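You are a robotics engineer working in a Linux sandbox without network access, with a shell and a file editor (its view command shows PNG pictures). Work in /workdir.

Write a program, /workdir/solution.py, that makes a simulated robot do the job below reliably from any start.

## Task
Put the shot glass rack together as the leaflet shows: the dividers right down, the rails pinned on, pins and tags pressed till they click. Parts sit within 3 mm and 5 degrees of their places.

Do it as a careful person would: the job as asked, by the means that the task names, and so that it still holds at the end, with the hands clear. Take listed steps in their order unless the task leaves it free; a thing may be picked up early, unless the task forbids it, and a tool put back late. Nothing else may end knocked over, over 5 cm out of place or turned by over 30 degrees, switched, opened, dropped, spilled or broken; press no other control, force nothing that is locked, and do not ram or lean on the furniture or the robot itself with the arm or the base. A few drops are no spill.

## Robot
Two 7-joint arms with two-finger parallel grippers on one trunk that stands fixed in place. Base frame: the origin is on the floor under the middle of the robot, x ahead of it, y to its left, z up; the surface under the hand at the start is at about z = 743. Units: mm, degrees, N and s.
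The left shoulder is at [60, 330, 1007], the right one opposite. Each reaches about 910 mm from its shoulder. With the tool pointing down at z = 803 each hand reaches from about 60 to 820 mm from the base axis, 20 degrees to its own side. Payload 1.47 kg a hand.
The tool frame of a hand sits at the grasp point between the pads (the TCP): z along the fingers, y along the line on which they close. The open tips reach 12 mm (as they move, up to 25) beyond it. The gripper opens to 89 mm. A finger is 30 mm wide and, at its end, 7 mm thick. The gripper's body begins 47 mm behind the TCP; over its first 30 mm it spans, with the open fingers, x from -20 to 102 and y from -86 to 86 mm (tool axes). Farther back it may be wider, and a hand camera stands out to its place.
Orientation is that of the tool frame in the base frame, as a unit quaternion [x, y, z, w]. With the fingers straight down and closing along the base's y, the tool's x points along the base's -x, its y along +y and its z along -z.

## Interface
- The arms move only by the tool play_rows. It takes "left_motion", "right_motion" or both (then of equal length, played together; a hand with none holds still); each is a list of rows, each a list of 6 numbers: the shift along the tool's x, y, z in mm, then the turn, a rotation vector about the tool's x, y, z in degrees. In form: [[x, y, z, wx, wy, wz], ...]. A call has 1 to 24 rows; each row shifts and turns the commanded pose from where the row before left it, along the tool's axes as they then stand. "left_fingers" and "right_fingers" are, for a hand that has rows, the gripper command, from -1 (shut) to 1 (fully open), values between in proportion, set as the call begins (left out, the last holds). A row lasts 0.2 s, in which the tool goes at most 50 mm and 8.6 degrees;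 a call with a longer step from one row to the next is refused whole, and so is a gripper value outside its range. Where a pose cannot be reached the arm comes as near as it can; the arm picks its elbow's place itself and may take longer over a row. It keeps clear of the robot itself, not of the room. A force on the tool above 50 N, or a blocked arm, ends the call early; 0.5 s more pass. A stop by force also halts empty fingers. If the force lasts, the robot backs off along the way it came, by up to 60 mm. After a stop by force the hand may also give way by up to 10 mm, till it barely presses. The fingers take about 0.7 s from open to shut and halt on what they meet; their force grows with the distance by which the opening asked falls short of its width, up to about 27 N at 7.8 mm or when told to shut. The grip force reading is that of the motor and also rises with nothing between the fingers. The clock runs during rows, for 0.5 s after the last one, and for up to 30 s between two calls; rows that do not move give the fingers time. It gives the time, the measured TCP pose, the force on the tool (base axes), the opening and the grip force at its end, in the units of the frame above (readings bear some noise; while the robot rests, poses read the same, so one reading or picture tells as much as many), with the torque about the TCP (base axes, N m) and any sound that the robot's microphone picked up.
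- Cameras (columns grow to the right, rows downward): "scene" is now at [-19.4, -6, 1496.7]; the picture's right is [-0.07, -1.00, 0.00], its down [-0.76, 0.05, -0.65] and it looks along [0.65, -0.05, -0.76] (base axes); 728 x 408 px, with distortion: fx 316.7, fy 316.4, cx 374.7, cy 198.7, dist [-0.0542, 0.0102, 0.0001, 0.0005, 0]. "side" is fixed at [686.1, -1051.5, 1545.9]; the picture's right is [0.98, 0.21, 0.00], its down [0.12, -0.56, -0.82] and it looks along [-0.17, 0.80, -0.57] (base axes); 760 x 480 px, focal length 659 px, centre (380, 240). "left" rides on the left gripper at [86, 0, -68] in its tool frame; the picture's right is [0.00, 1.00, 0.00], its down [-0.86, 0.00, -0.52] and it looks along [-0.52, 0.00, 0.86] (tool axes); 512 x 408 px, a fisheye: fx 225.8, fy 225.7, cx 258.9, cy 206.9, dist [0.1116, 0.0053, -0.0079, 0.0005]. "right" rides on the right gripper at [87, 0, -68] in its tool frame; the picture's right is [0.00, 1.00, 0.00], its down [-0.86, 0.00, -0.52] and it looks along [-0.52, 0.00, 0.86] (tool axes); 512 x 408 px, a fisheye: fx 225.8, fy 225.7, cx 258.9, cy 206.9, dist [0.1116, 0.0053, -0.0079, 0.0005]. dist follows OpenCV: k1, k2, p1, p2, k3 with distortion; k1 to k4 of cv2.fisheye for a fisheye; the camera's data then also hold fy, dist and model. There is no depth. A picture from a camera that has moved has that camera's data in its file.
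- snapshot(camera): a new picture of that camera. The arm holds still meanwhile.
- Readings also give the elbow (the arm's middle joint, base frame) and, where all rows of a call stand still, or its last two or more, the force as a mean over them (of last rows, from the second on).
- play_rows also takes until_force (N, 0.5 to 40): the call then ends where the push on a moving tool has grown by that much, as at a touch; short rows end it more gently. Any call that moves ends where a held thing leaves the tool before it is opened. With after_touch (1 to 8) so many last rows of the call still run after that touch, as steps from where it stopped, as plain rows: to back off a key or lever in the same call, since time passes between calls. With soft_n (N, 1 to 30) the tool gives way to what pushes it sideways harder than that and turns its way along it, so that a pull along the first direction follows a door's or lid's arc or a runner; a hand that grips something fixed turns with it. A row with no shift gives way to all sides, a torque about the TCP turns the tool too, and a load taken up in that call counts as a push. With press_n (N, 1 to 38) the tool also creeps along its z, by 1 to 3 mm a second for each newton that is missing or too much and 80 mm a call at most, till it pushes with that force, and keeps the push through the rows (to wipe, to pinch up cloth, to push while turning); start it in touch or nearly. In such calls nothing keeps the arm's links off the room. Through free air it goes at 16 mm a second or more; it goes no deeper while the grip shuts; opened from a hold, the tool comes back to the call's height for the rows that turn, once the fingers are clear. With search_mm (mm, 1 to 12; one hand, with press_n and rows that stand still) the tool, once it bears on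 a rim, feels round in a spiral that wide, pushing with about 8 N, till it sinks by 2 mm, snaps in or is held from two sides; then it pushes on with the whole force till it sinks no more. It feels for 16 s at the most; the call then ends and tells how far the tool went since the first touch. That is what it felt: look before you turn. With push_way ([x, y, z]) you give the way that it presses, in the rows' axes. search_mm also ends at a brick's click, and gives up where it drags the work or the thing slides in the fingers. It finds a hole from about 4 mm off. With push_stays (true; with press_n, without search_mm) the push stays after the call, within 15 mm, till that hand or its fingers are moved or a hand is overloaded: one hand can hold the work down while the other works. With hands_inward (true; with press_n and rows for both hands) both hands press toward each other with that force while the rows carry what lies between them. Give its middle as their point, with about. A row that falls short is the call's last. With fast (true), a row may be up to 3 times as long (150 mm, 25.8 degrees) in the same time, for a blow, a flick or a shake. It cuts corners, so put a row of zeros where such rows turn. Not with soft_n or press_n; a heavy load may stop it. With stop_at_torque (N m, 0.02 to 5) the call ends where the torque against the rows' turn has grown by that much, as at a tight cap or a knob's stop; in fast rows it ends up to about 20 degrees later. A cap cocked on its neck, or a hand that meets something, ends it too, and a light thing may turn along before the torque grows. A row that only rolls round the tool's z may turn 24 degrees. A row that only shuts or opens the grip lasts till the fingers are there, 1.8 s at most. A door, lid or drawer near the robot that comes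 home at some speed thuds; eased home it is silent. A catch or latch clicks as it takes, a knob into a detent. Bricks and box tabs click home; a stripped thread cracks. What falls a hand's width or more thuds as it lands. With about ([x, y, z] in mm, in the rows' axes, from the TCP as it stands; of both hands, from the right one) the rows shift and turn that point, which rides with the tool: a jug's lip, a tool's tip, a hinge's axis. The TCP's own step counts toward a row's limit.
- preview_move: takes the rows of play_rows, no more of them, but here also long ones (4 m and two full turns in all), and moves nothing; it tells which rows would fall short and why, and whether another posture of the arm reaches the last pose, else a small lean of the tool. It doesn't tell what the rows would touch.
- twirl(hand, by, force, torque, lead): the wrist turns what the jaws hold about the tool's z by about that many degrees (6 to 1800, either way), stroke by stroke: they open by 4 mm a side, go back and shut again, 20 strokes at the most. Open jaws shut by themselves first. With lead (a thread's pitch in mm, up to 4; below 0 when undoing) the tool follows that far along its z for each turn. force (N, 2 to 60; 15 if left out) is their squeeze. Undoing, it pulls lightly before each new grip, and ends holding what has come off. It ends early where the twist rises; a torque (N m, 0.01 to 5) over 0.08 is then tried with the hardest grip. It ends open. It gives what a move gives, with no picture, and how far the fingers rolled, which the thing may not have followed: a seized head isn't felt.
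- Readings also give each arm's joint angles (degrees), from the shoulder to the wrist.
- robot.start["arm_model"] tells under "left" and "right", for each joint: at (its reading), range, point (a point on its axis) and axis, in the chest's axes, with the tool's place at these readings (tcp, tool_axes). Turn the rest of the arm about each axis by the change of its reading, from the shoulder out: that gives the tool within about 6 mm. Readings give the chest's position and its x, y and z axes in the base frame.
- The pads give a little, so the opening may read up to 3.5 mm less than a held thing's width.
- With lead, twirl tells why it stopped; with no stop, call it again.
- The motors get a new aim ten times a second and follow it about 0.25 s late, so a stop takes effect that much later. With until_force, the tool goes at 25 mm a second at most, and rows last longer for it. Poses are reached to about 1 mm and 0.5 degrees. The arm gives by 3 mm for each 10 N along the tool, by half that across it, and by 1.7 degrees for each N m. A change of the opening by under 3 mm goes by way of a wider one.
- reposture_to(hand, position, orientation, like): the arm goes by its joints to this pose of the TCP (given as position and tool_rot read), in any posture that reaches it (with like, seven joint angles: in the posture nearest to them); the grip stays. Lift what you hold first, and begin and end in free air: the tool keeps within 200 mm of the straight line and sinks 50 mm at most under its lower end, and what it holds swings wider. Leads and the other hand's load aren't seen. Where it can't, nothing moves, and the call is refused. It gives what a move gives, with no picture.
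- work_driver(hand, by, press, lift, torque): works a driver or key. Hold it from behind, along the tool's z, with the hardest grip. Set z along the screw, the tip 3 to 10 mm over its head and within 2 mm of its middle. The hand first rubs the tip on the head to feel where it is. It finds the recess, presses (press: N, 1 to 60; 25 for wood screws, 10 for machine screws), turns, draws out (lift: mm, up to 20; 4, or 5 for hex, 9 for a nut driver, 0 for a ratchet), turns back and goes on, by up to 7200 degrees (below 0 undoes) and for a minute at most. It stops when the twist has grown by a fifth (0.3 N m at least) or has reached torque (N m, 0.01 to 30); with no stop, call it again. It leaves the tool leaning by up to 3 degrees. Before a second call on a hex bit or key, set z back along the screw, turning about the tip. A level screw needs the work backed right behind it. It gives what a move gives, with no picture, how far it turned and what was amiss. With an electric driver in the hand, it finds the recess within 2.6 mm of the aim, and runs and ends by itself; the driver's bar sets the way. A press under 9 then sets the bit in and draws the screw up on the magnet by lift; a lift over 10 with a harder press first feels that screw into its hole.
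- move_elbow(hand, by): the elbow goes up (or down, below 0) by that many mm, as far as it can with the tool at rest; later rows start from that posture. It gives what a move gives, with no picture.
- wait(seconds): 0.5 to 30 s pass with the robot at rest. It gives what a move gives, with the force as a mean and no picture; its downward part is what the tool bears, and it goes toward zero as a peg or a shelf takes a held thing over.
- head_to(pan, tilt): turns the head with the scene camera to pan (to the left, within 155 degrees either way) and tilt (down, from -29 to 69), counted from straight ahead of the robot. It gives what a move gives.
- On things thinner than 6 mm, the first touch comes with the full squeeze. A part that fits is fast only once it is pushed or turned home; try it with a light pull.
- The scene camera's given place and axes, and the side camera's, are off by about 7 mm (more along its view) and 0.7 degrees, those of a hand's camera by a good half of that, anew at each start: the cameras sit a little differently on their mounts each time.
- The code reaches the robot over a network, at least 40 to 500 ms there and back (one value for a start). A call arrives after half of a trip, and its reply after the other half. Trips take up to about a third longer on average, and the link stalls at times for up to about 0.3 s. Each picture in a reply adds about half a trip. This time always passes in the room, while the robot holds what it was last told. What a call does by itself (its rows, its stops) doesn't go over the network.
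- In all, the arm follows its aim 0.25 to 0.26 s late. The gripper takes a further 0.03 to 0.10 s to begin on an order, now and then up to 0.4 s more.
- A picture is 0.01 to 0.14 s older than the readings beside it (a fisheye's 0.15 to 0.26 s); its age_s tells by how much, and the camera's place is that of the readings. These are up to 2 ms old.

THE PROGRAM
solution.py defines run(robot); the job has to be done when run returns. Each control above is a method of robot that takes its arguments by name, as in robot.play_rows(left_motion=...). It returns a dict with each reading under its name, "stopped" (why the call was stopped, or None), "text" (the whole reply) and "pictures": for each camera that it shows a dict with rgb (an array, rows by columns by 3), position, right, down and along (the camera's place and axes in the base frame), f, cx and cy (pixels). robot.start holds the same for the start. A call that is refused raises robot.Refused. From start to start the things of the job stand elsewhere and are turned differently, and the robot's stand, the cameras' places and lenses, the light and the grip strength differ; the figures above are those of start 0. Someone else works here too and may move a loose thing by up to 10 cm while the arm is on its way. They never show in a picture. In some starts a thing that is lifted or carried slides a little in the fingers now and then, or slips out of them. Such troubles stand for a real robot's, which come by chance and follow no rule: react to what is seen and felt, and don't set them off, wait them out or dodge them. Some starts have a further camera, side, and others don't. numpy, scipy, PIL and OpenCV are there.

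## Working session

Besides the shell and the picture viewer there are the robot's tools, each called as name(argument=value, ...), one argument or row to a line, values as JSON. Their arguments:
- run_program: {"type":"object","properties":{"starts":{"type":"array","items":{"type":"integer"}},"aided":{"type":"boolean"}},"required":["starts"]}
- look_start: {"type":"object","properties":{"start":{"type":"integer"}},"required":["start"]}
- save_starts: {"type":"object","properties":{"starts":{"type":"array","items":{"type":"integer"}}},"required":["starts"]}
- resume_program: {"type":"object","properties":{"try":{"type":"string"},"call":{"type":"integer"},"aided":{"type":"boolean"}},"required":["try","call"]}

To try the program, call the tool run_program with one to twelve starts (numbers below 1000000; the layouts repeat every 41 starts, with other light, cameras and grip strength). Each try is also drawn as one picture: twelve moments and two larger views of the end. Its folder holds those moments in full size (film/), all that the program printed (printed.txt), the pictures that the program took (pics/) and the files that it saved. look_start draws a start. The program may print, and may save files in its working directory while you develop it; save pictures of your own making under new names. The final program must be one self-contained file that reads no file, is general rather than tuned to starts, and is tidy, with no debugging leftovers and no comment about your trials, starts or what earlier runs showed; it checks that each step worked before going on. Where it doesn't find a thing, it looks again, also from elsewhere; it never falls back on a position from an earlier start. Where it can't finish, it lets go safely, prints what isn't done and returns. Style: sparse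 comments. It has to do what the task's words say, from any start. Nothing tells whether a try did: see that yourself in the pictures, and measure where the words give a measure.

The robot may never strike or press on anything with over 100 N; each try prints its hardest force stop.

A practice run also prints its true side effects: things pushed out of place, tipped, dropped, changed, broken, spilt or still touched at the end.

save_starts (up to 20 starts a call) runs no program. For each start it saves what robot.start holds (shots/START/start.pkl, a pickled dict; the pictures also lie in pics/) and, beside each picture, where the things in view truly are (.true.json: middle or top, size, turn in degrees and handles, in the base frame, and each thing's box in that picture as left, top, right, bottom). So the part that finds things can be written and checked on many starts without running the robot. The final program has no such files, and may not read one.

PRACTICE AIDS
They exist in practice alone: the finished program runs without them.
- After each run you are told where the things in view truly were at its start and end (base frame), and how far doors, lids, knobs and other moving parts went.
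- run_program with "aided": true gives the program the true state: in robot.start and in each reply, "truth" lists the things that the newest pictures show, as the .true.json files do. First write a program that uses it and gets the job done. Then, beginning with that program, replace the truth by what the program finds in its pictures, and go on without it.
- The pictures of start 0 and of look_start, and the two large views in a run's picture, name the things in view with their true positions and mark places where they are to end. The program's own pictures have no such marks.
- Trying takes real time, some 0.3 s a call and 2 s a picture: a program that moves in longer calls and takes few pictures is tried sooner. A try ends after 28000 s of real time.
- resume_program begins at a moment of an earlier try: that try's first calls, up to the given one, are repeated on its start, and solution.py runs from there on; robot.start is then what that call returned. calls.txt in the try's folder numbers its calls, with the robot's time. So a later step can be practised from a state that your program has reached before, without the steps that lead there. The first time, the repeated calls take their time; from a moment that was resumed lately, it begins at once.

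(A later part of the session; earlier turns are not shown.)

```bash
cd /workdir && cat src/g_bench.py src/e_arms.py
```

```text
class Slot:
    """A place in the rack. Its part goes in by depth; for the last stroke of that it may be pushed with force."""

    def __init__(self, shape, place, yaw, depth, stroke, force):
        self.shape, self.pose = shape, flat(place, yaw)
        self.depth, self.stroke, self.force = depth, stroke, force
        self.latches, self.done = shape in (PIN, TAG), False


def slots():
    """In the leaflet's order."""
    corners = list(itertools.product((-POST_Y, POST_Y), (-POST_X, POST_X)))
    return ([Slot(LONG, (0, y, FLOOR + PLATE_H), 0, 55, 48, 10) for y in (-30, 30)]
            + [Slot(SHORT, (x, 0, FLOOR + PLATE_H), 90, 55, 48, 10) for x in (0, -60, 60)]
            + [Slot(RAIL, (0, y, RACK_H + RAIL_H), 0, 0, 7, 3) for y in (-POST_Y, POST_Y)]
            + [Slot(PIN, (x, y, RACK_H + 2 * RAIL_H - 6.5), 0, 25, 11.5, 18) for y, x in corners]
            + [Slot(TAG, (x, 0, RACK_H - 2), 90, 14.5, 11, 6) for x in (WALL / 2 - RACK_L, RACK_L - WALL / 2)])


# Where each kind of part is sought first, from the mat's middle, and how far round that.
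AREAS = {LONG: ((0, 200), (160, 170)), SHORT: ((0, 250), (160, 170)), RAIL: ((0, -190), (200, 160)),
         PIN: ((-80, -270), (300, 240)), TAG: ((130, -300), (230, 180))}
RESTING = (4, 4, 0.7, 1, 1, 6)


class Bench:
    """What lies where, kept up to date with the hands' cameras."""

    def __init__(self, arms):
        self.arms, self.slots = arms, slots()
        self.mat = self.rack = None
        self.things = []

    def loose(self, shape):
        return [thing for thing in self.things if thing.shape is shape]

    def placed(self, slot):
        return Thing(slot.shape, self.rack.pose @ slot.pose)

    def fitted(self):
        return [self.placed(slot) for slot in self.slots if slot.done]

    def standing(self, without=None):
        """Boxes of all that stands above the bench and the mat."""
        things = [thing for thing in self.things if thing is not without] + self.fitted()
        return [box for box in self.mat.boxes() if box.corners()[:, 2].max() > MAT_Z + 2] + boxes_of(things)

    def obstacles(self):
        if self.mat is None:
            return [Box.span((200, 1000), (-900, 900), (600, 815)), Box(Pose((887, 20, 871), turn(Y, 36)), (4, 900, 166))]
        return self.standing() + [BENCH.moved(Pose((0, 0, MAT_Z - BENCH_Z)))]

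    def ground(self, points):
        x, y, _ = np.abs(self.mat.pose.local(points)).T
        return np.where((x < MAT_X + 1.5) & ((y < MAT_Y + 1.5) | (y > 382)), MAT_Z, BENCH_Z)

    def look_from(self, hand, poses):
        self.arms.travel(hand, [[pose] for pose in poses], self.obstacles(), None if self.arms.held[hand] else 89)
        return self.arms.look(hand)

    def look_at(self, hand, target, yaw, distance):
        poses = [outlook(hand, target, yaw * SIDE[hand] + by, distance + more) for by, more in ((0, 0), (25, 30), (-25, 30))]
        return self.look_from(hand, poses)

    def look_round(self, place, distance=220):
        free = [hand for hand in HANDS if not self.arms.held[hand]] or HANDS
        hand = min(free, key=lambda hand: np.linalg.norm(place - shoulder(hand)))
        views = []
        for yaw in (160, 75, -10):
            with contextlib.suppress(Setback):
                views.append(self.look_at(hand, at_height(place, MAT_Z + 15), yaw, distance))
        if len(views) < 2:
            raise Setback("no good view of the bench")
        return views

    def survey_rack(self):
        """Finds the rack and the mat, and checks the cameras on the rack's mesh."""
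        overview = [self.look_from(hand, [Pose(vec(400, y * SIDE[hand], 1010), down()) for y in (210, 260)]) for hand in HANDS]
        centre, views, rack = meshes(overview, vec(630, 30, 0), (200, 250)), [], None
        for hand in HANDS:
            self.arms.park(OTHER[hand], self.obstacles())
            for yaw, distance, aside in ((0, 215, 45), (90, 190, -45), (170, 215, -50), (235, 205, 45)):
                target = at_height(centre, MAT_Z + 32) + aside * level(SIDE[hand] * (yaw + 90))
                views.append(self.look_at(hand, target, yaw, distance))
                if rack is None:
                    centre = meshes(views[-1:], centre, (130, 130))
                    found = search(views[-1:], RACK, centre, (50, 50), floors=(MAT_Z - 4, MAT_Z, MAT_Z + 4))
                    if found and found[0].quality > 0.7:
                        rack, centre = found[0], found[0].pose.p
        if rack is None:
            raise Setback("the rack is not in sight")
        self.rack = Thing(RACK, calibrate(views, rack.pose))
        found = search(overview, MAT, at_height(self.rack.pose.p, 0), (130, 130), self.rack.boxes())
        if not found or found[0].quality < FAINT:
            raise Setback("the mat is not in sight")
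        self.mat, self.things = found[0], [self.rack]

    def survey_parts(self):
        stations = {"right": ((130, -300, 170), (130, -300, 20), (0, -270, 90), (-130, -300, 170), (-130, -260, 10),
                              (-250, -150, 80)),
                    "left": ((0, 280, 220), (0, 190, 165), (0, 200, 90), (0, 210, 15), (0, 280, -35))}
        for hand, shapes in (("right", (RAIL, PIN, TAG)), ("left", (LONG, SHORT))):
            views = []
            for x, y, yaw in stations[hand]:
                with contextlib.suppress(Setback):
                    views.append(self.look_at(hand, self.mat.pose((x, y, 15)), yaw, 240))
            if hand == "right":
                self.mat = fit(views, self.mat, self.rack.boxes())
            for shape in shapes:
                centre, half = AREAS[shape]
                self.take_stock(views, shape, self.mat.pose((*centre, 0)), half)

    def take_stock(self, views, shape, centre, half, least=FAINT, on_rack=False):
        """Renews what is known of this kind of part within half of centre."""
        self.things = [thing for thing in self.things
                       if thing.shape is not shape or (np.abs(thing.pose.p - centre)[:2] > half).any()]
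        known = [thing for thing in self.things + self.fitted() + self.arms.loads() if thing.shape is shape]
        wanted = sum(slot.shape is shape for slot in self.slots) - len(known)
        floors = (BENCH_Z + 1.5, MAT_Z + 2) if shape in (PIN, TAG) else (MAT_Z - 1,)
        if on_rack:
            floors += (BENCH_Z + RACK_H, BENCH_Z + RACK_H + 2 * RAIL_H)
        if wanted > 0 and views:
            found = search(views, shape, centre, half, self.standing() + boxes_of(self.arms.loads()), floors, wanted, known)
            self.things += [thing for thing in found if thing.quality > least]

    def seek(self, shape, place):
        if shape is RACK:
            return self.seek_rack()
        views = self.look_round(place, 220 if shape in (PIN, TAG) else 250)
        self.take_stock(views, shape, place, (140, 140), CLEAR, np.linalg.norm((place - self.rack.pose.p)[:2]) < 220)

    def hunt(self, shape):
        """Looks for a missing part: where one fell, where such parts lie, then all over the bench."""
        grid = [(x, y, 0) for x in (-260, -60, 130) for y in (-380, -140, 100, 340)]
        grid.sort(key=lambda place: np.linalg.norm(np.subtract(place[:2], AREAS[shape][0])))
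        places = self.arms.dropped_at[::-1] + [self.mat.pose((*AREAS[shape][0], 0))] + list(self.mat.pose(grid))
        self.arms.dropped_at = []
        for place in places:
            with contextlib.suppress(Setback):
                self.seek(shape, place)
            if self.loose(shape):
                return
        raise Unfinished(f"no {shape.name} is to be found")

    def as_built(self):
        """The rack's shape with the parts that are in it."""
        shape = copy.copy(RACK)
        shape.yaws = np.arange(-180, 180, 1.5)
        for part in (Thing(slot.shape, slot.pose) for slot in self.slots if slot.done):
            shape.boxes = shape.boxes + part.boxes()
            if part.shape in (LONG, SHORT):
                marks = part.shape.marks @ part.pose.R.T
                marks[:, 0] += part.pose.p
                shape.marks = np.concatenate([shape.marks, marks])
            if part.shape is RAIL:
                box = part.boxes()[0]
                shape.marks = shape.marks[box.distance(shape.marks[:, 0]) > 3]
                shape.clues = [(mask, points[box.distance(points) > 1], weight) for mask, points, weight in shape.clues]
            if part.shape in (LONG, SHORT, RAIL):
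                line = part.pose(np.outer(np.linspace(-1, 1, 15), part.shape.boxes[0].half[0] * X))
                shape.clues = shape.clues + [(part.shape.colour, line * (1, 1, 0) + (RACK_H - 2) * Z, 0.15)]
        return shape

    def locate_rack(self, views):
        pose = self.rack.pose
        pose = flat(at_height(pose.p, self.ground(pose(RACK.corners)).mean()), pose.yaw)
        rack = refit(views, Thing(self.as_built(), pose), boxes_of(self.arms.loads()), (3, 3, 0.3, 0.1, 0.1, 2), pose)
        if rack.quality < 0.5:
            raise RackMoved("the rack is not where it was")
        self.rack.pose = rack.pose

    def seek_rack(self):
        views = self.look_round(self.rack.pose.p, 250)
        found = search(views, self.as_built(), self.rack.pose.p, (130, 130), floors=(BENCH_Z, MAT_Z))
        if not found or found[0].quality < FAINT:
            raise Setback("the rack is not in sight")
        pose = found[0].pose
        self.rack.pose = pose @ Pose(R=turn(Z, 180 * (pose.R[:, 0] @ self.rack.pose.R[:, 0] < 0)))

    def recheck(self, thing, view):
        """Tells whether a lying thing is still about where it was seen, and if so corrects its pose."""
        found = refit([view], thing, self.standing(thing) + boxes_of(self.arms.loads()), RESTING, Pose(thing.pose.p))
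        moved = np.linalg.norm(found.pose(thing.shape.corners) - thing.pose(thing.shape.corners), axis=1).max()
        if found.quality < CLEAR or moved > 5:
            return False
        thing.pose, thing.quality = found.pose, found.quality
        return True

    def misplacement(self, slot, views):
        """The part at a slot as the views show it, and whether it sits in its place."""
        others = [self.placed(other) for other in self.slots if other.done and other is not slot]
        place = self.placed(slot)
        spread = (0.2, 0.5, 2, 0.5, 1, 0.3) if slot.shape in (LONG, SHORT) else (2, 2, 2, 1.5, 1.5, 1.5)
        found = refit(views, place, boxes_of(others + [self.rack]), spread, place.pose)
        limits = (3.5, 3.5, 3, 8, 8, 20) if slot.latches else (3.5, 3.5, 2, 3, 2, 2)
        return found, found.quality > FAINT and (np.abs(place.pose.offset_to(found.pose)) < limits).all()


STILL = [[0.0] * 6]
BACK = 55.0
TRAVEL_HEIGHTS = (880.0, 930.0, 1000.0)
PARKED_JOINTS = [42.0, -37.0, -48.0, 136.0, -28.0, 73.0, -101.0]


def shoulder(hand):
    return vec(60, 330 * SIDE[hand], 1007)


def toward_shoulder(hand, pose):
    """The flange's place, and the way from it to the wrist joint (tool axes)."""
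    flange = pose(vec(0, 0, -247))
    return flange, unit((shoulder(hand) - flange) @ pose.R * vec(1, 1, 0))


def spare_reach(hand, pose):
    flange, way = toward_shoulder(hand, pose)
    return 640 - np.linalg.norm(flange + 76 * pose.R @ way - shoulder(hand))


def wrist_roll(hand, pose):
    """About where the last joint stands at this pose; it ends near 175 degrees either way."""
    return wrap(SIDE[hand] * heading(-toward_shoulder(hand, pose)[1]) - 5)


def strain(hand, pose):
    """How awkward a pose is for the arm; infinite out of reach."""
    spare = spare_reach(hand, pose)
    if spare < 0 or spare > 470:
        return np.inf
    return max(0, abs(wrist_roll(hand, pose)) - 140) / 20 + max(0, 25 - spare) / 25


def within_reach(hand, pose, spare=12):
    for _ in range(3):
        inward = unit(at_height(shoulder(hand) - pose(vec(0, 0, -247)), 0))
        pose = pose.shifted(inward * max(0, spare - spare_reach(hand, pose)))
    return pose


def viewpoint(target, yaw, distance, pitch=0.0):
    R = down(yaw, pitch)
    return Pose(target - R @ (CAMERA_AT + distance * CAMERA_WAY), R)


def outlook(hand, target, yaw, distance):
    """A pose to see the target from, leaning outward as far as the reach asks."""
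    sideways = unit(np.cross(target - shoulder(hand), Z))
    for lean in range(0, 50, 6):
        R = turn(sideways, lean) @ down(yaw)
        pose = Pose(target - R @ (CAMERA_AT + distance * CAMERA_WAY), R)
        if spare_reach(hand, pose) > 20:
            break
    return within_reach(hand, pose)


def lean_and_yaw(R):
    lean = turn_between(-Z, R[:, 2])
    return turn_vector(lean), heading(-(lean.T @ R)[:, 0])


def sweep(start, goal, step=46.0, rounds=0):
    """Poses a row apart from start to goal, turning the short way plus so many full rounds."""
    (lean, yaw), (last_lean, last_yaw) = lean_and_yaw(start.R), lean_and_yaw(goal.R)
    by = wrap(last_yaw - yaw) + 360 * rounds
    count = int(max(1, np.ceil(np.linalg.norm(goal.p - start.p) / step), abs(by) // 8.4))
    while True:
        poses = [Pose(start.p + t * (goal.p - start.p),
                      Rotation.from_rotvec(lean + t * (last_lean - lean), degrees=True).as_matrix() @ down(yaw + t * by))
                 for t in np.linspace(0, 1, count + 1)]
        if np.linalg.norm(np.array(rows_along(poses))[:, 3:], axis=1).max() < 8.4:
            return poses[1:]
        count += 1


def rows_along(poses):
    return [a.offset_to(b).tolist() for a, b in zip(poses, poses[1:])]


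class Arms:
    def __init__(self, robot):
        self.robot, self.reading = robot, robot.start
        self.cameras = {}
        self.held = dict.fromkeys(HANDS)
        self.dropped_at = []
        self.latched = 0

    def pose(self, hand):
        return Pose(self.reading[hand + "_position"], Rotation.from_quat(self.reading[hand + "_tool_rot"]).as_matrix())

    def gap(self, hand):
        return self.reading[hand + "_finger_gap"]

    def loads(self):
        return [load.moved(self.pose(hand)) for hand, load in self.held.items() if load]

    def body(self, hand, gap=None):
        """Boxes of the hand and its load, in the tool frame."""
        return finger_boxes(gap or self.gap(hand)) + HAND_BODY + (self.held[hand].boxes() if self.held[hand] else [])

    def boxes(self, hand):
        return [box.moved(self.pose(hand)) for box in self.body(hand)]

    def view_of(self, hand, picture):
        other = OTHER[hand]
        hiding = [box.moved(self.pose(hand)) for box in finger_boxes(self.gap(hand))]
        hiding += [box.moved(self.pose(other)) for box in finger_boxes(self.gap(other)) + HAND_BODY]
        if hand not in self.cameras:
            self.cameras[hand] = Camera(picture)
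        return View(picture, self.cameras[hand], hiding)

    def look(self, hand):
        return self.view_of(hand, self.robot.snapshot(camera=hand)["pictures"][hand])

    def note(self, reading):
        self.reading = reading
        heard = str(reading.get("heard") or "")
        self.latched += ("snap" in heard or "click" in heard) - ("pop" in heard)
        for hand, load in self.held.items():
            if load and self.gap(hand) < 1:
                self.held[hand] = None
                self.dropped_at.append(self.pose(hand)(load.pose.p))
                raise Setback(f"the {load.shape.name} slipped from the {hand} hand")

    def play(self, hand, rows, gap=None, **options):
        """Plays the rows; tells whether they ran to their end."""
        if gap is not None:
            options[hand + "_fingers"] = float(np.clip(gap / 44.5 - 1, -1, 1))
        for first in range(0, len(rows), 24):
            self.note(self.robot.play_rows(**{hand + "_motion": rows[first:first + 24]}, **options))
            if self.reading["stopped"]:
                return False
        return True

    def grip(self, hand, gap):
        for _ in range(4):
            before = self.gap(hand)
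            self.play(hand, STILL * 3, gap)
            if abs(self.gap(hand) - (gap or before)) < 1:
                return

    def has(self, hand, width):
        return max(1.2, width - 3.6) < self.gap(hand) < width + 2.5

    def lifts(self, hand, width):
        """Lifts a little; tells whether a loose thing of this width comes along, and goes back if not."""
        start = self.pose(hand)
        if 1.2 < self.gap(hand) < width + 4:
            lifted = self.move(hand, start.shifted(10 * Z), 5)
            if lifted and self.reading[hand + "_ft_force"][2] > -14 and self.has(hand, width):
                return True
            self.move(hand, start, 5)
        return False

    def let_go(self, hand, spare=14):
        self.held[hand] = None
        self.grip(hand, self.gap(hand) + spare)

    def move(self, hand, goal, step=46.0, **options):
        start = self.pose(hand)
        return self.play(hand, rows_along([start] + sweep(start, goal, step)) + STILL * 2, **options)

    def feel(self, hand, goal, force, step):
        """Goes straight on till the push has grown by force; tells whether it got to the goal untouched."""
        start = self.pose(hand)
        return self.play(hand, rows_along([start] + sweep(start, goal, step)) + STILL, until_force=force)

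    def grope(self, hand, force):
        """Feels round on a rim till the load sinks in, and pushes it on."""
        self.play(hand, STILL * 2, press_n=force, search_mm=3.5, push_way=(-Z @ self.pose(hand).R).tolist())

    def withdraw(self, hand, by=BACK):
        self.move(hand, self.pose(hand).nudged(-by * np.eye(6)[2]), 15)

    def near(self, hand, goal, mm, degrees):
        error = self.pose(hand).offset_to(goal)
        return np.linalg.norm(error[:3]) < mm and np.linalg.norm(error[3:]) < degrees

    def settle(self, hand, goal, mm=1.0):
        """Corrects the pose till the finger tips, or the load, are within mm of their places across the tool."""
        load = self.held[hand]
        points = load.pose(load.shape.corners) if load else vec((-15, 0, 20), (15, 0, 20))
        for _ in range(5):
            error = np.abs(goal.local(self.pose(hand)(points)) - points).max(0)
            if (np.hypot(*error[:2]) < mm and error[2] < 2) or not self.move(hand, goal, 12):
                break
        if not self.near(hand, goal, 3, 1.5):
            raise Setback(f"the {hand} hand does not get to its place")

    def reaches(self, hand, poses):
        kept = poses[::-1][::-(-len(poses) // 23)][::-1]
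        rows = rows_along([self.pose(hand)] + kept)
        try:
            return "fall short" not in self.robot.preview_move(**{hand + "_motion": rows})["text"]
        except self.robot.Refused:
            return False

    def routes(self, hand, goal):
        """For each way to turn the wrist, routes from the shortest to the highest, and the room they need."""
        start = self.pose(hand)
        (_, yaw), (_, last_yaw) = lean_and_yaw(start.R), lean_and_yaw(goal.R)
        by = wrap(last_yaw - yaw)
        roll = self.reading[hand + "_joint angles"][6] + SIDE[hand] * by

        def over(height, rounds, *hub):
            ends = [within_reach(hand, Pose(at_height(end.p, max(height, end.p[2])), end.R)) for end in (start, goal)]
            stops = [ends[0]] + [Pose(p, end.R) for p in hub for end in ends] + [ends[1]]
            legs = [sweep(a, b, rounds=rounds * (i == len(hub))) for i, (a, b) in enumerate(zip(stops, stops[1:]))]
            return sweep(start, ends[0]) + sum(legs, []) + sweep(ends[1], goal, 30), 18

        for rounds in sorted((0, -int(np.sign(by))), key=lambda rounds: abs(roll + SIDE[hand] * 360 * rounds)):
            if abs(roll + SIDE[hand] * 360 * rounds) < 235:
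                yield [(sweep(start, goal, rounds=rounds), 25)] + [over(height, rounds) for height in TRAVEL_HEIGHTS]
                yield [over(TRAVEL_HEIGHTS[-1], rounds, vec(470, 280 * SIDE[hand], TRAVEL_HEIGHTS[-1]))]

    def route(self, hand, goal, then, obstacles, gap):
        points = skin_of(self.body(hand, max(gap or 0, self.gap(hand))), 18)
        obstacles = obstacles + self.boxes(OTHER[hand])
        at_start, at_goal = clearance(self.pose(hand)(points), obstacles), clearance(goal(points), obstacles)
        if at_goal < 4:
            return None
        for routes in self.routes(hand, goal):
            clear = (poses for poses, room in routes
                     if all(clearance(pose(points), obstacles) > min(room, at_start - 2, at_goal - 2) for pose in poses))
            poses = next(clear, None)
            if poses and self.reaches(hand, poses + then):
                return poses
        return None

    def park(self, hand, obstacles):
        goal = Pose(vec(400, 430 * SIDE[hand], 980), down(70 * SIDE[hand]))
        if self.near(hand, goal, 15, 4):
            return
        try:
            self.travel(hand, [[goal]], obstacles, make_room=False)
        except NoWay:
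            self.move(hand, within_reach(hand, Pose(at_height(self.pose(hand).p, 1000), self.pose(hand).R)))
            with contextlib.suppress(self.robot.Refused):
                self.note(self.robot.reposture_to(hand=hand, position=goal.p.tolist(), like=PARKED_JOINTS,
                                                  orientation=Rotation.from_matrix(goal.R).as_quat().tolist()))

    def travel(self, hand, options, obstacles, gap=None, make_room=True):
        """Goes to the first pose of the first option whose poses are all in reach; gives that option's index."""
        if self.reading[hand + "_elbow"][2] < 1150:
            with contextlib.suppress(self.robot.Refused):
                self.note(self.robot.move_elbow(hand=hand, by=200))
        for parked in (None, OTHER[hand], hand)[:3 if make_room else 1]:
            if parked:
                self.park(parked, obstacles)
            for index, (goal, *then) in enumerate(options):
                poses = self.route(hand, goal, then, obstacles, gap)
                if poses:
                    if not self.play(hand, rows_along([self.pose(hand)] + poses) + STILL * 3, gap):
                        raise Setback(f"the {hand} hand was stopped on its way: {self.reading['stopped']}")
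                    if self.near(hand, goal, 15, 4):
                        return index
        raise NoWay(f"the {hand} hand finds no way to where it is needed")
```

```bash
cd /workdir && cat tools/t_plan.py; cat tools/hooks.py; cat tools/debug.py; cat tools/dbg.sh; nproc; free -g
```

```text
exec(open('/workdir/tools/lib.py').read())
sys.path.insert(0,'/workdir/tools'); from truth import truth,start
def true_thing(t):
    n=t['name']; p=t['centre']
    if n=='shot glass rack': return Thing(RACK,flat((p[0],p[1],p[2]-30),t['yaw']))
    if n=='push pin': return Thing(PIN,Pose(p,turn(Z,t['yaw'])@turn(X,t['tilt'])))
    if n=='rack tag': return Thing(TAG,Pose(p,turn(Z,t['yaw']+90)@turn(X,t['tilt'])))
    sh={'long divider':LONG,'short divider':SHORT,'top rail':RAIL}.get(n)
    if sh: return Thing(sh,Pose(p,turn(Z,t['yaw'])@turn(X,t['tilt'])))
def world(s):
    T=truth(s); J=Job(Fake(start(s))); B=J.bench
    B.things=[x for x in map(true_thing,T) if x]; B.rack=B.loose(RACK)[0]
    sd=sorted(B.loose(SHORT),key=lambda t:t.pose.p[1])
    B.mat=Thing(MAT,flat((round((np.median([t.pose.p[0] for t in sd])-619)/50)*50+619,sd[-1].pose.p[1]-319.5,743)))
    return J
if __name__=='__main__':
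  for s in (range(41) if sys.argv[1]=='all' else map(int,sys.argv[1].split(','))):
    J=world(s); B=J.bench; B.seek=lambda *a:0; out=[]; t0=time.time()
    B.rack.pose=flat((B.mat.pose.p[0]-260,0,740),90)
    for slot in B.slots:
        further=lambda h:J.cost_to_fit(h,slot)
        try:
            h=J.choose(B.loose(slot.shape),HANDS,further); B.things.remove(h.thing)
            if h.cost>float(sys.argv[2]) or h.use==MOVE: out.append('%s@%d,%d %s %s w%d g%d a%d lean%d c%.1f'%(slot.shape.name[:5],*h.thing.pose.p[:2],h.hand[0],{FIT:'FIT',PASS:'PASS',MOVE:'MOVE'}[h.use],h.width,h.gap,h.aside,angle(h.pose.R[:,2],-Z),h.cost))
        except Setback as e: out.append('FAIL %s %s'%(slot.shape.name,[np.round(t.pose.p) for t in B.loose(slot.shape)]))
        slot.done=True
    print(s,'%.0fs'%(time.time()-t0),' | '.join(out),flush=True)

# ---- development hooks ----
def _P(P): return (P.p, P.R)
def _true(th):
    T = globals().get('_truth') or []
    n = {'rack': 'shot glass rack', 'rail': 'top rail', 'pin': 'push pin', 'tag': 'rack tag'}.get(th.shape.name, th.shape.name)
    c = [t for t in T if t['name'] == n]
    if not c: return ''
    p = th.pose.p + (30 * Z if n == 'shot glass rack' else 0)
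    t = min(c, key=lambda t: np.linalg.norm(p - t['centre']))
    return '| err %s y%d t%d' % (np.round(p - t['centre']), t['yaw'], t['tilt'])
def _th(t): return '%s q%.2f %s %s' % (t.shape.name, t.quality, fmt(t.pose), _true(t))
def _install():
    import inspect
    G = globals(); out = open('fits.pkl', 'wb')
    def after(cls, name, f):
        old = getattr(cls, name)
        def new(self, *a, **k):
            r = old(self, *a, **k); f(self, r, *a, **k); return r
        setattr(cls, name, new)
    def before(cls, name, f):
        old = getattr(cls, name)
        def new(self, *a, **k):
            f(self, *a, **k); return old(self, *a, **k)
        setattr(cls, name, new)
    def look(self, hand):
        r = self.robot.snapshot(camera=hand); v = self.view_of(hand, r['pictures'][hand]); v.n = LOG.n; v.hand = hand
        G['_truth'] = (r.get('truth') or []); return v
    Arms.look = look
    def pack(views): return [(v.n, v.hand, _P(v.camera.mount), v.camera.cast, [(_P(b.pose), b.half) for b in v.grippers]) for v in views]
    old_refit, old_search, old_cal = refit, search, calibrate
    def _refit(views, thing, boxes, spread, axes, *more):
        t = _time.process_time(); r = old_refit(views, thing, boxes, spread, axes, *more)
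        _pickle.dump(dict(kind='refit', n=LOG.n, views=pack(views), shape=thing.shape.name, marks=thing.shape.marks, sboxes=[(_P(b.pose), b.half) for b in thing.shape.boxes], clues=thing.shape.clues if thing.shape.name == 'rack' else None, pose=_P(thing.pose), boxes=[(_P(b.pose), b.half) for b in boxes], spread=spread, axes=axes.R, pivot=axes.p, result=[(_P(r.pose), r.quality)]), out); out.flush()
        d = axes.offset_to(r.pose @ thing.pose.inverse() @ axes)
        DBG('   ', inspect.stack()[1].function, _th(r), 'moved', d, '%.0fs' % (_time.process_time() - t)); return r
    def _search(views, shape, centre, half, boxes=(), floors=(MAT_Z,), count=1, known=()):
        t = _time.process_time(); r = old_search(views, shape, centre, half, boxes, floors, count, known)
        _pickle.dump(dict(kind='search', marks=shape.marks, sboxes=[(_P(b.pose), b.half) for b in shape.boxes], clues=shape.clues if shape.name == 'rack' else None, yaws=shape.yaws, n=LOG.n, views=pack(views), shape=shape.name, centre=centre, half=half, boxes=[(_P(b.pose), b.half) for b in boxes], floors=floors, count=count, known=[_P(k.pose) for k in known], result=[(_P(x.pose), x.quality) for x in r]), out); out.flush()
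        DBG('  search', shape.name, count, '%.0fs' % (_time.process_time() - t))
        for x in r: DBG('     ', _th(x))
        return r
    def _cal(views, rack):
        r = old_cal(views, rack); DBG('calibrated', fmt(r), [Pose().offset_to(c.mount) for c in {v.camera: 0 for v in views}]); return r
    G.update(refit=_refit, search=_search, calibrate=_cal, print=lambda *a, **k: (DBG('PRINT', *a), _print(*a, **k)))
    after(Job, 'shove', lambda s, r, t, h: DBG(' shoved', r))
    after(Job, 'choose', lambda s, h, *a: DBG(' choose NONE') if not h else DBG(' choose', h.thing.shape.name, h.thing.pose.p, h.hand, {FIT: 'FIT', PASS: 'PASS', MOVE: 'MOVE'}[h.use], 'w', h.width, 'gap', h.gap, 'aside', h.aside, 'lean %.0f yaw %.0f cost %.1f' % (angle(h.pose.R[:, 2], -Z), lean_and_yaw(h.pose.R)[1], h.cost)))
    before(Job, 'fill', lambda s: DBG('FILL', *next((i, x.shape.name) for i, x in enumerate(s.bench.slots) if not x.done)))
    before(Job, 'look_over', lambda s: DBG('LOOK OVER', s.amiss))
    before(Arms, 'grope', lambda s, h, f: DBG(' grope'))
    before(Job, 'pass_on', lambda s, h: DBG(' pass_on', h))
    before(Job, 'lay_aside', lambda s, h: DBG(' lay_aside', h))
    before(Job, 'press', lambda s, h, slot: DBG(' press', h))
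    after(Job, "pick", lambda s, r, h, sure: DBG(' picked', r, 'gap', s.arms.gap(h.hand)))
    after(Job, 'watch', lambda s, r, h, p: DBG('  watch', {k: (s.arms.pose(k).p.round(), round(lean_and_yaw(s.arms.pose(k).R)[1])) for k in HANDS}))
    before(Arms, 'park', lambda s, h, o: DBG('  park', h))
    def felt(s, r, h, goal, force, step): DBG('    feel', h, r, 'rest', goal.p - s.pose(h).p, 'F', s.force(h) if hasattr(s, 'force') else s.reading[h + '_ft_force'])
    after(Arms, 'feel', felt)
_hooks = [_install]


# ---- development logger ----
import pickle as _pickle, time as _time, traceback as _tb, sys as _sys
np.set_printoptions(precision=1, suppress=True, linewidth=220)
_out = None
def _say(*a):
    global _out
    if _out is None: _out = open('debug.txt', 'w') if 'LOG' in globals() else _sys.stdout
    _print(*a, file=_out, flush=True)
_print = print
class _Log:
    def __init__(s, robot):
        s.r, s.Refused, s.start = robot, robot.Refused, robot.start
        s.f = open('replies.pkl', 'wb'); s.n = 0; s.t0 = _time.time(); s.last = robot.start; s.pics = 0
        s.put('start', {}, robot.start)
    def put(s, name, args, reply):
        d = dict(reply)
        if d.get('pictures'):
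            d['pictures'] = {k: {**v, 'rgb': cv2.imencode('.png', v['rgb'])[1]} for k, v in d['pictures'].items()}
        _pickle.dump((name, args, d), s.f); s.f.flush()
    def __getattr__(s, name):
        def call(**args):
            try: reply = getattr(s.r, name)(**args)
            except s.Refused as e:
                s.put(name, args, {'refused': str(e)}); _say('   . REFUSED', name, str(e)[:200]); raise
            s.n += 1; s.put(name, args, reply); s.pics += name == 'snapshot'
            if name == 'preview_move' and 'fall short' in reply['text']: _say('   . preview', reply['text'][:260].replace('\n', ' '))
            if 'left_position' in reply:
                s.last = reply
                if reply['stopped'] or reply.get('heard'):
                    h = 'left' if 'left_motion' in args else 'right'
                    _say('   . #%d' % s.n, h, reply[h + '_position'], 'F', reply[h + '_ft_force'], 'gap', reply[h + '_finger_gap'], (reply['stopped'] or '')[:90], reply.get('heard') or '')
            return reply
        return call
def DBG(*a):
    L = globals().get('LOG')
    _say('[#%d p%d %.0fs]' % (L.n, L.pics, L.last['clock']) if L else '', *a)
def fmt(P): return '%s yaw %.1f tilt %.1f' % (np.round(P.p, 1), P.yaw, angle(P.R[:, 2], Z))
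_run = run
def run(robot):
    global LOG
    LOG = _Log(robot)
    for _f in globals().get('_hooks', []): _f()
    try: _run(LOG)
    except Exception: _tb.print_exc(file=_sys.stdout)
    print('END calls %d pics %d clock %.0f real %.0f cpu %.0f' % (LOG.n, LOG.pics, LOG.last['clock'], _time.time() - LOG.t0, _time.process_time()))
#!/bin/bash
# dbg.sh run from to
grep -v "park\|\. preview" /workdir/runs/$1/debug.txt | sed 's/stopped in row.*[^p]$//; s/stopped in row.*snap/SNAP/' | cut -c1-${4:-170} | sed -n "${2:-1},${3:-200}p"
2
               total        used        free      shared  buff/cache   available
Mem:               3           0           3           0           0           3
Swap:              0           0           0
```

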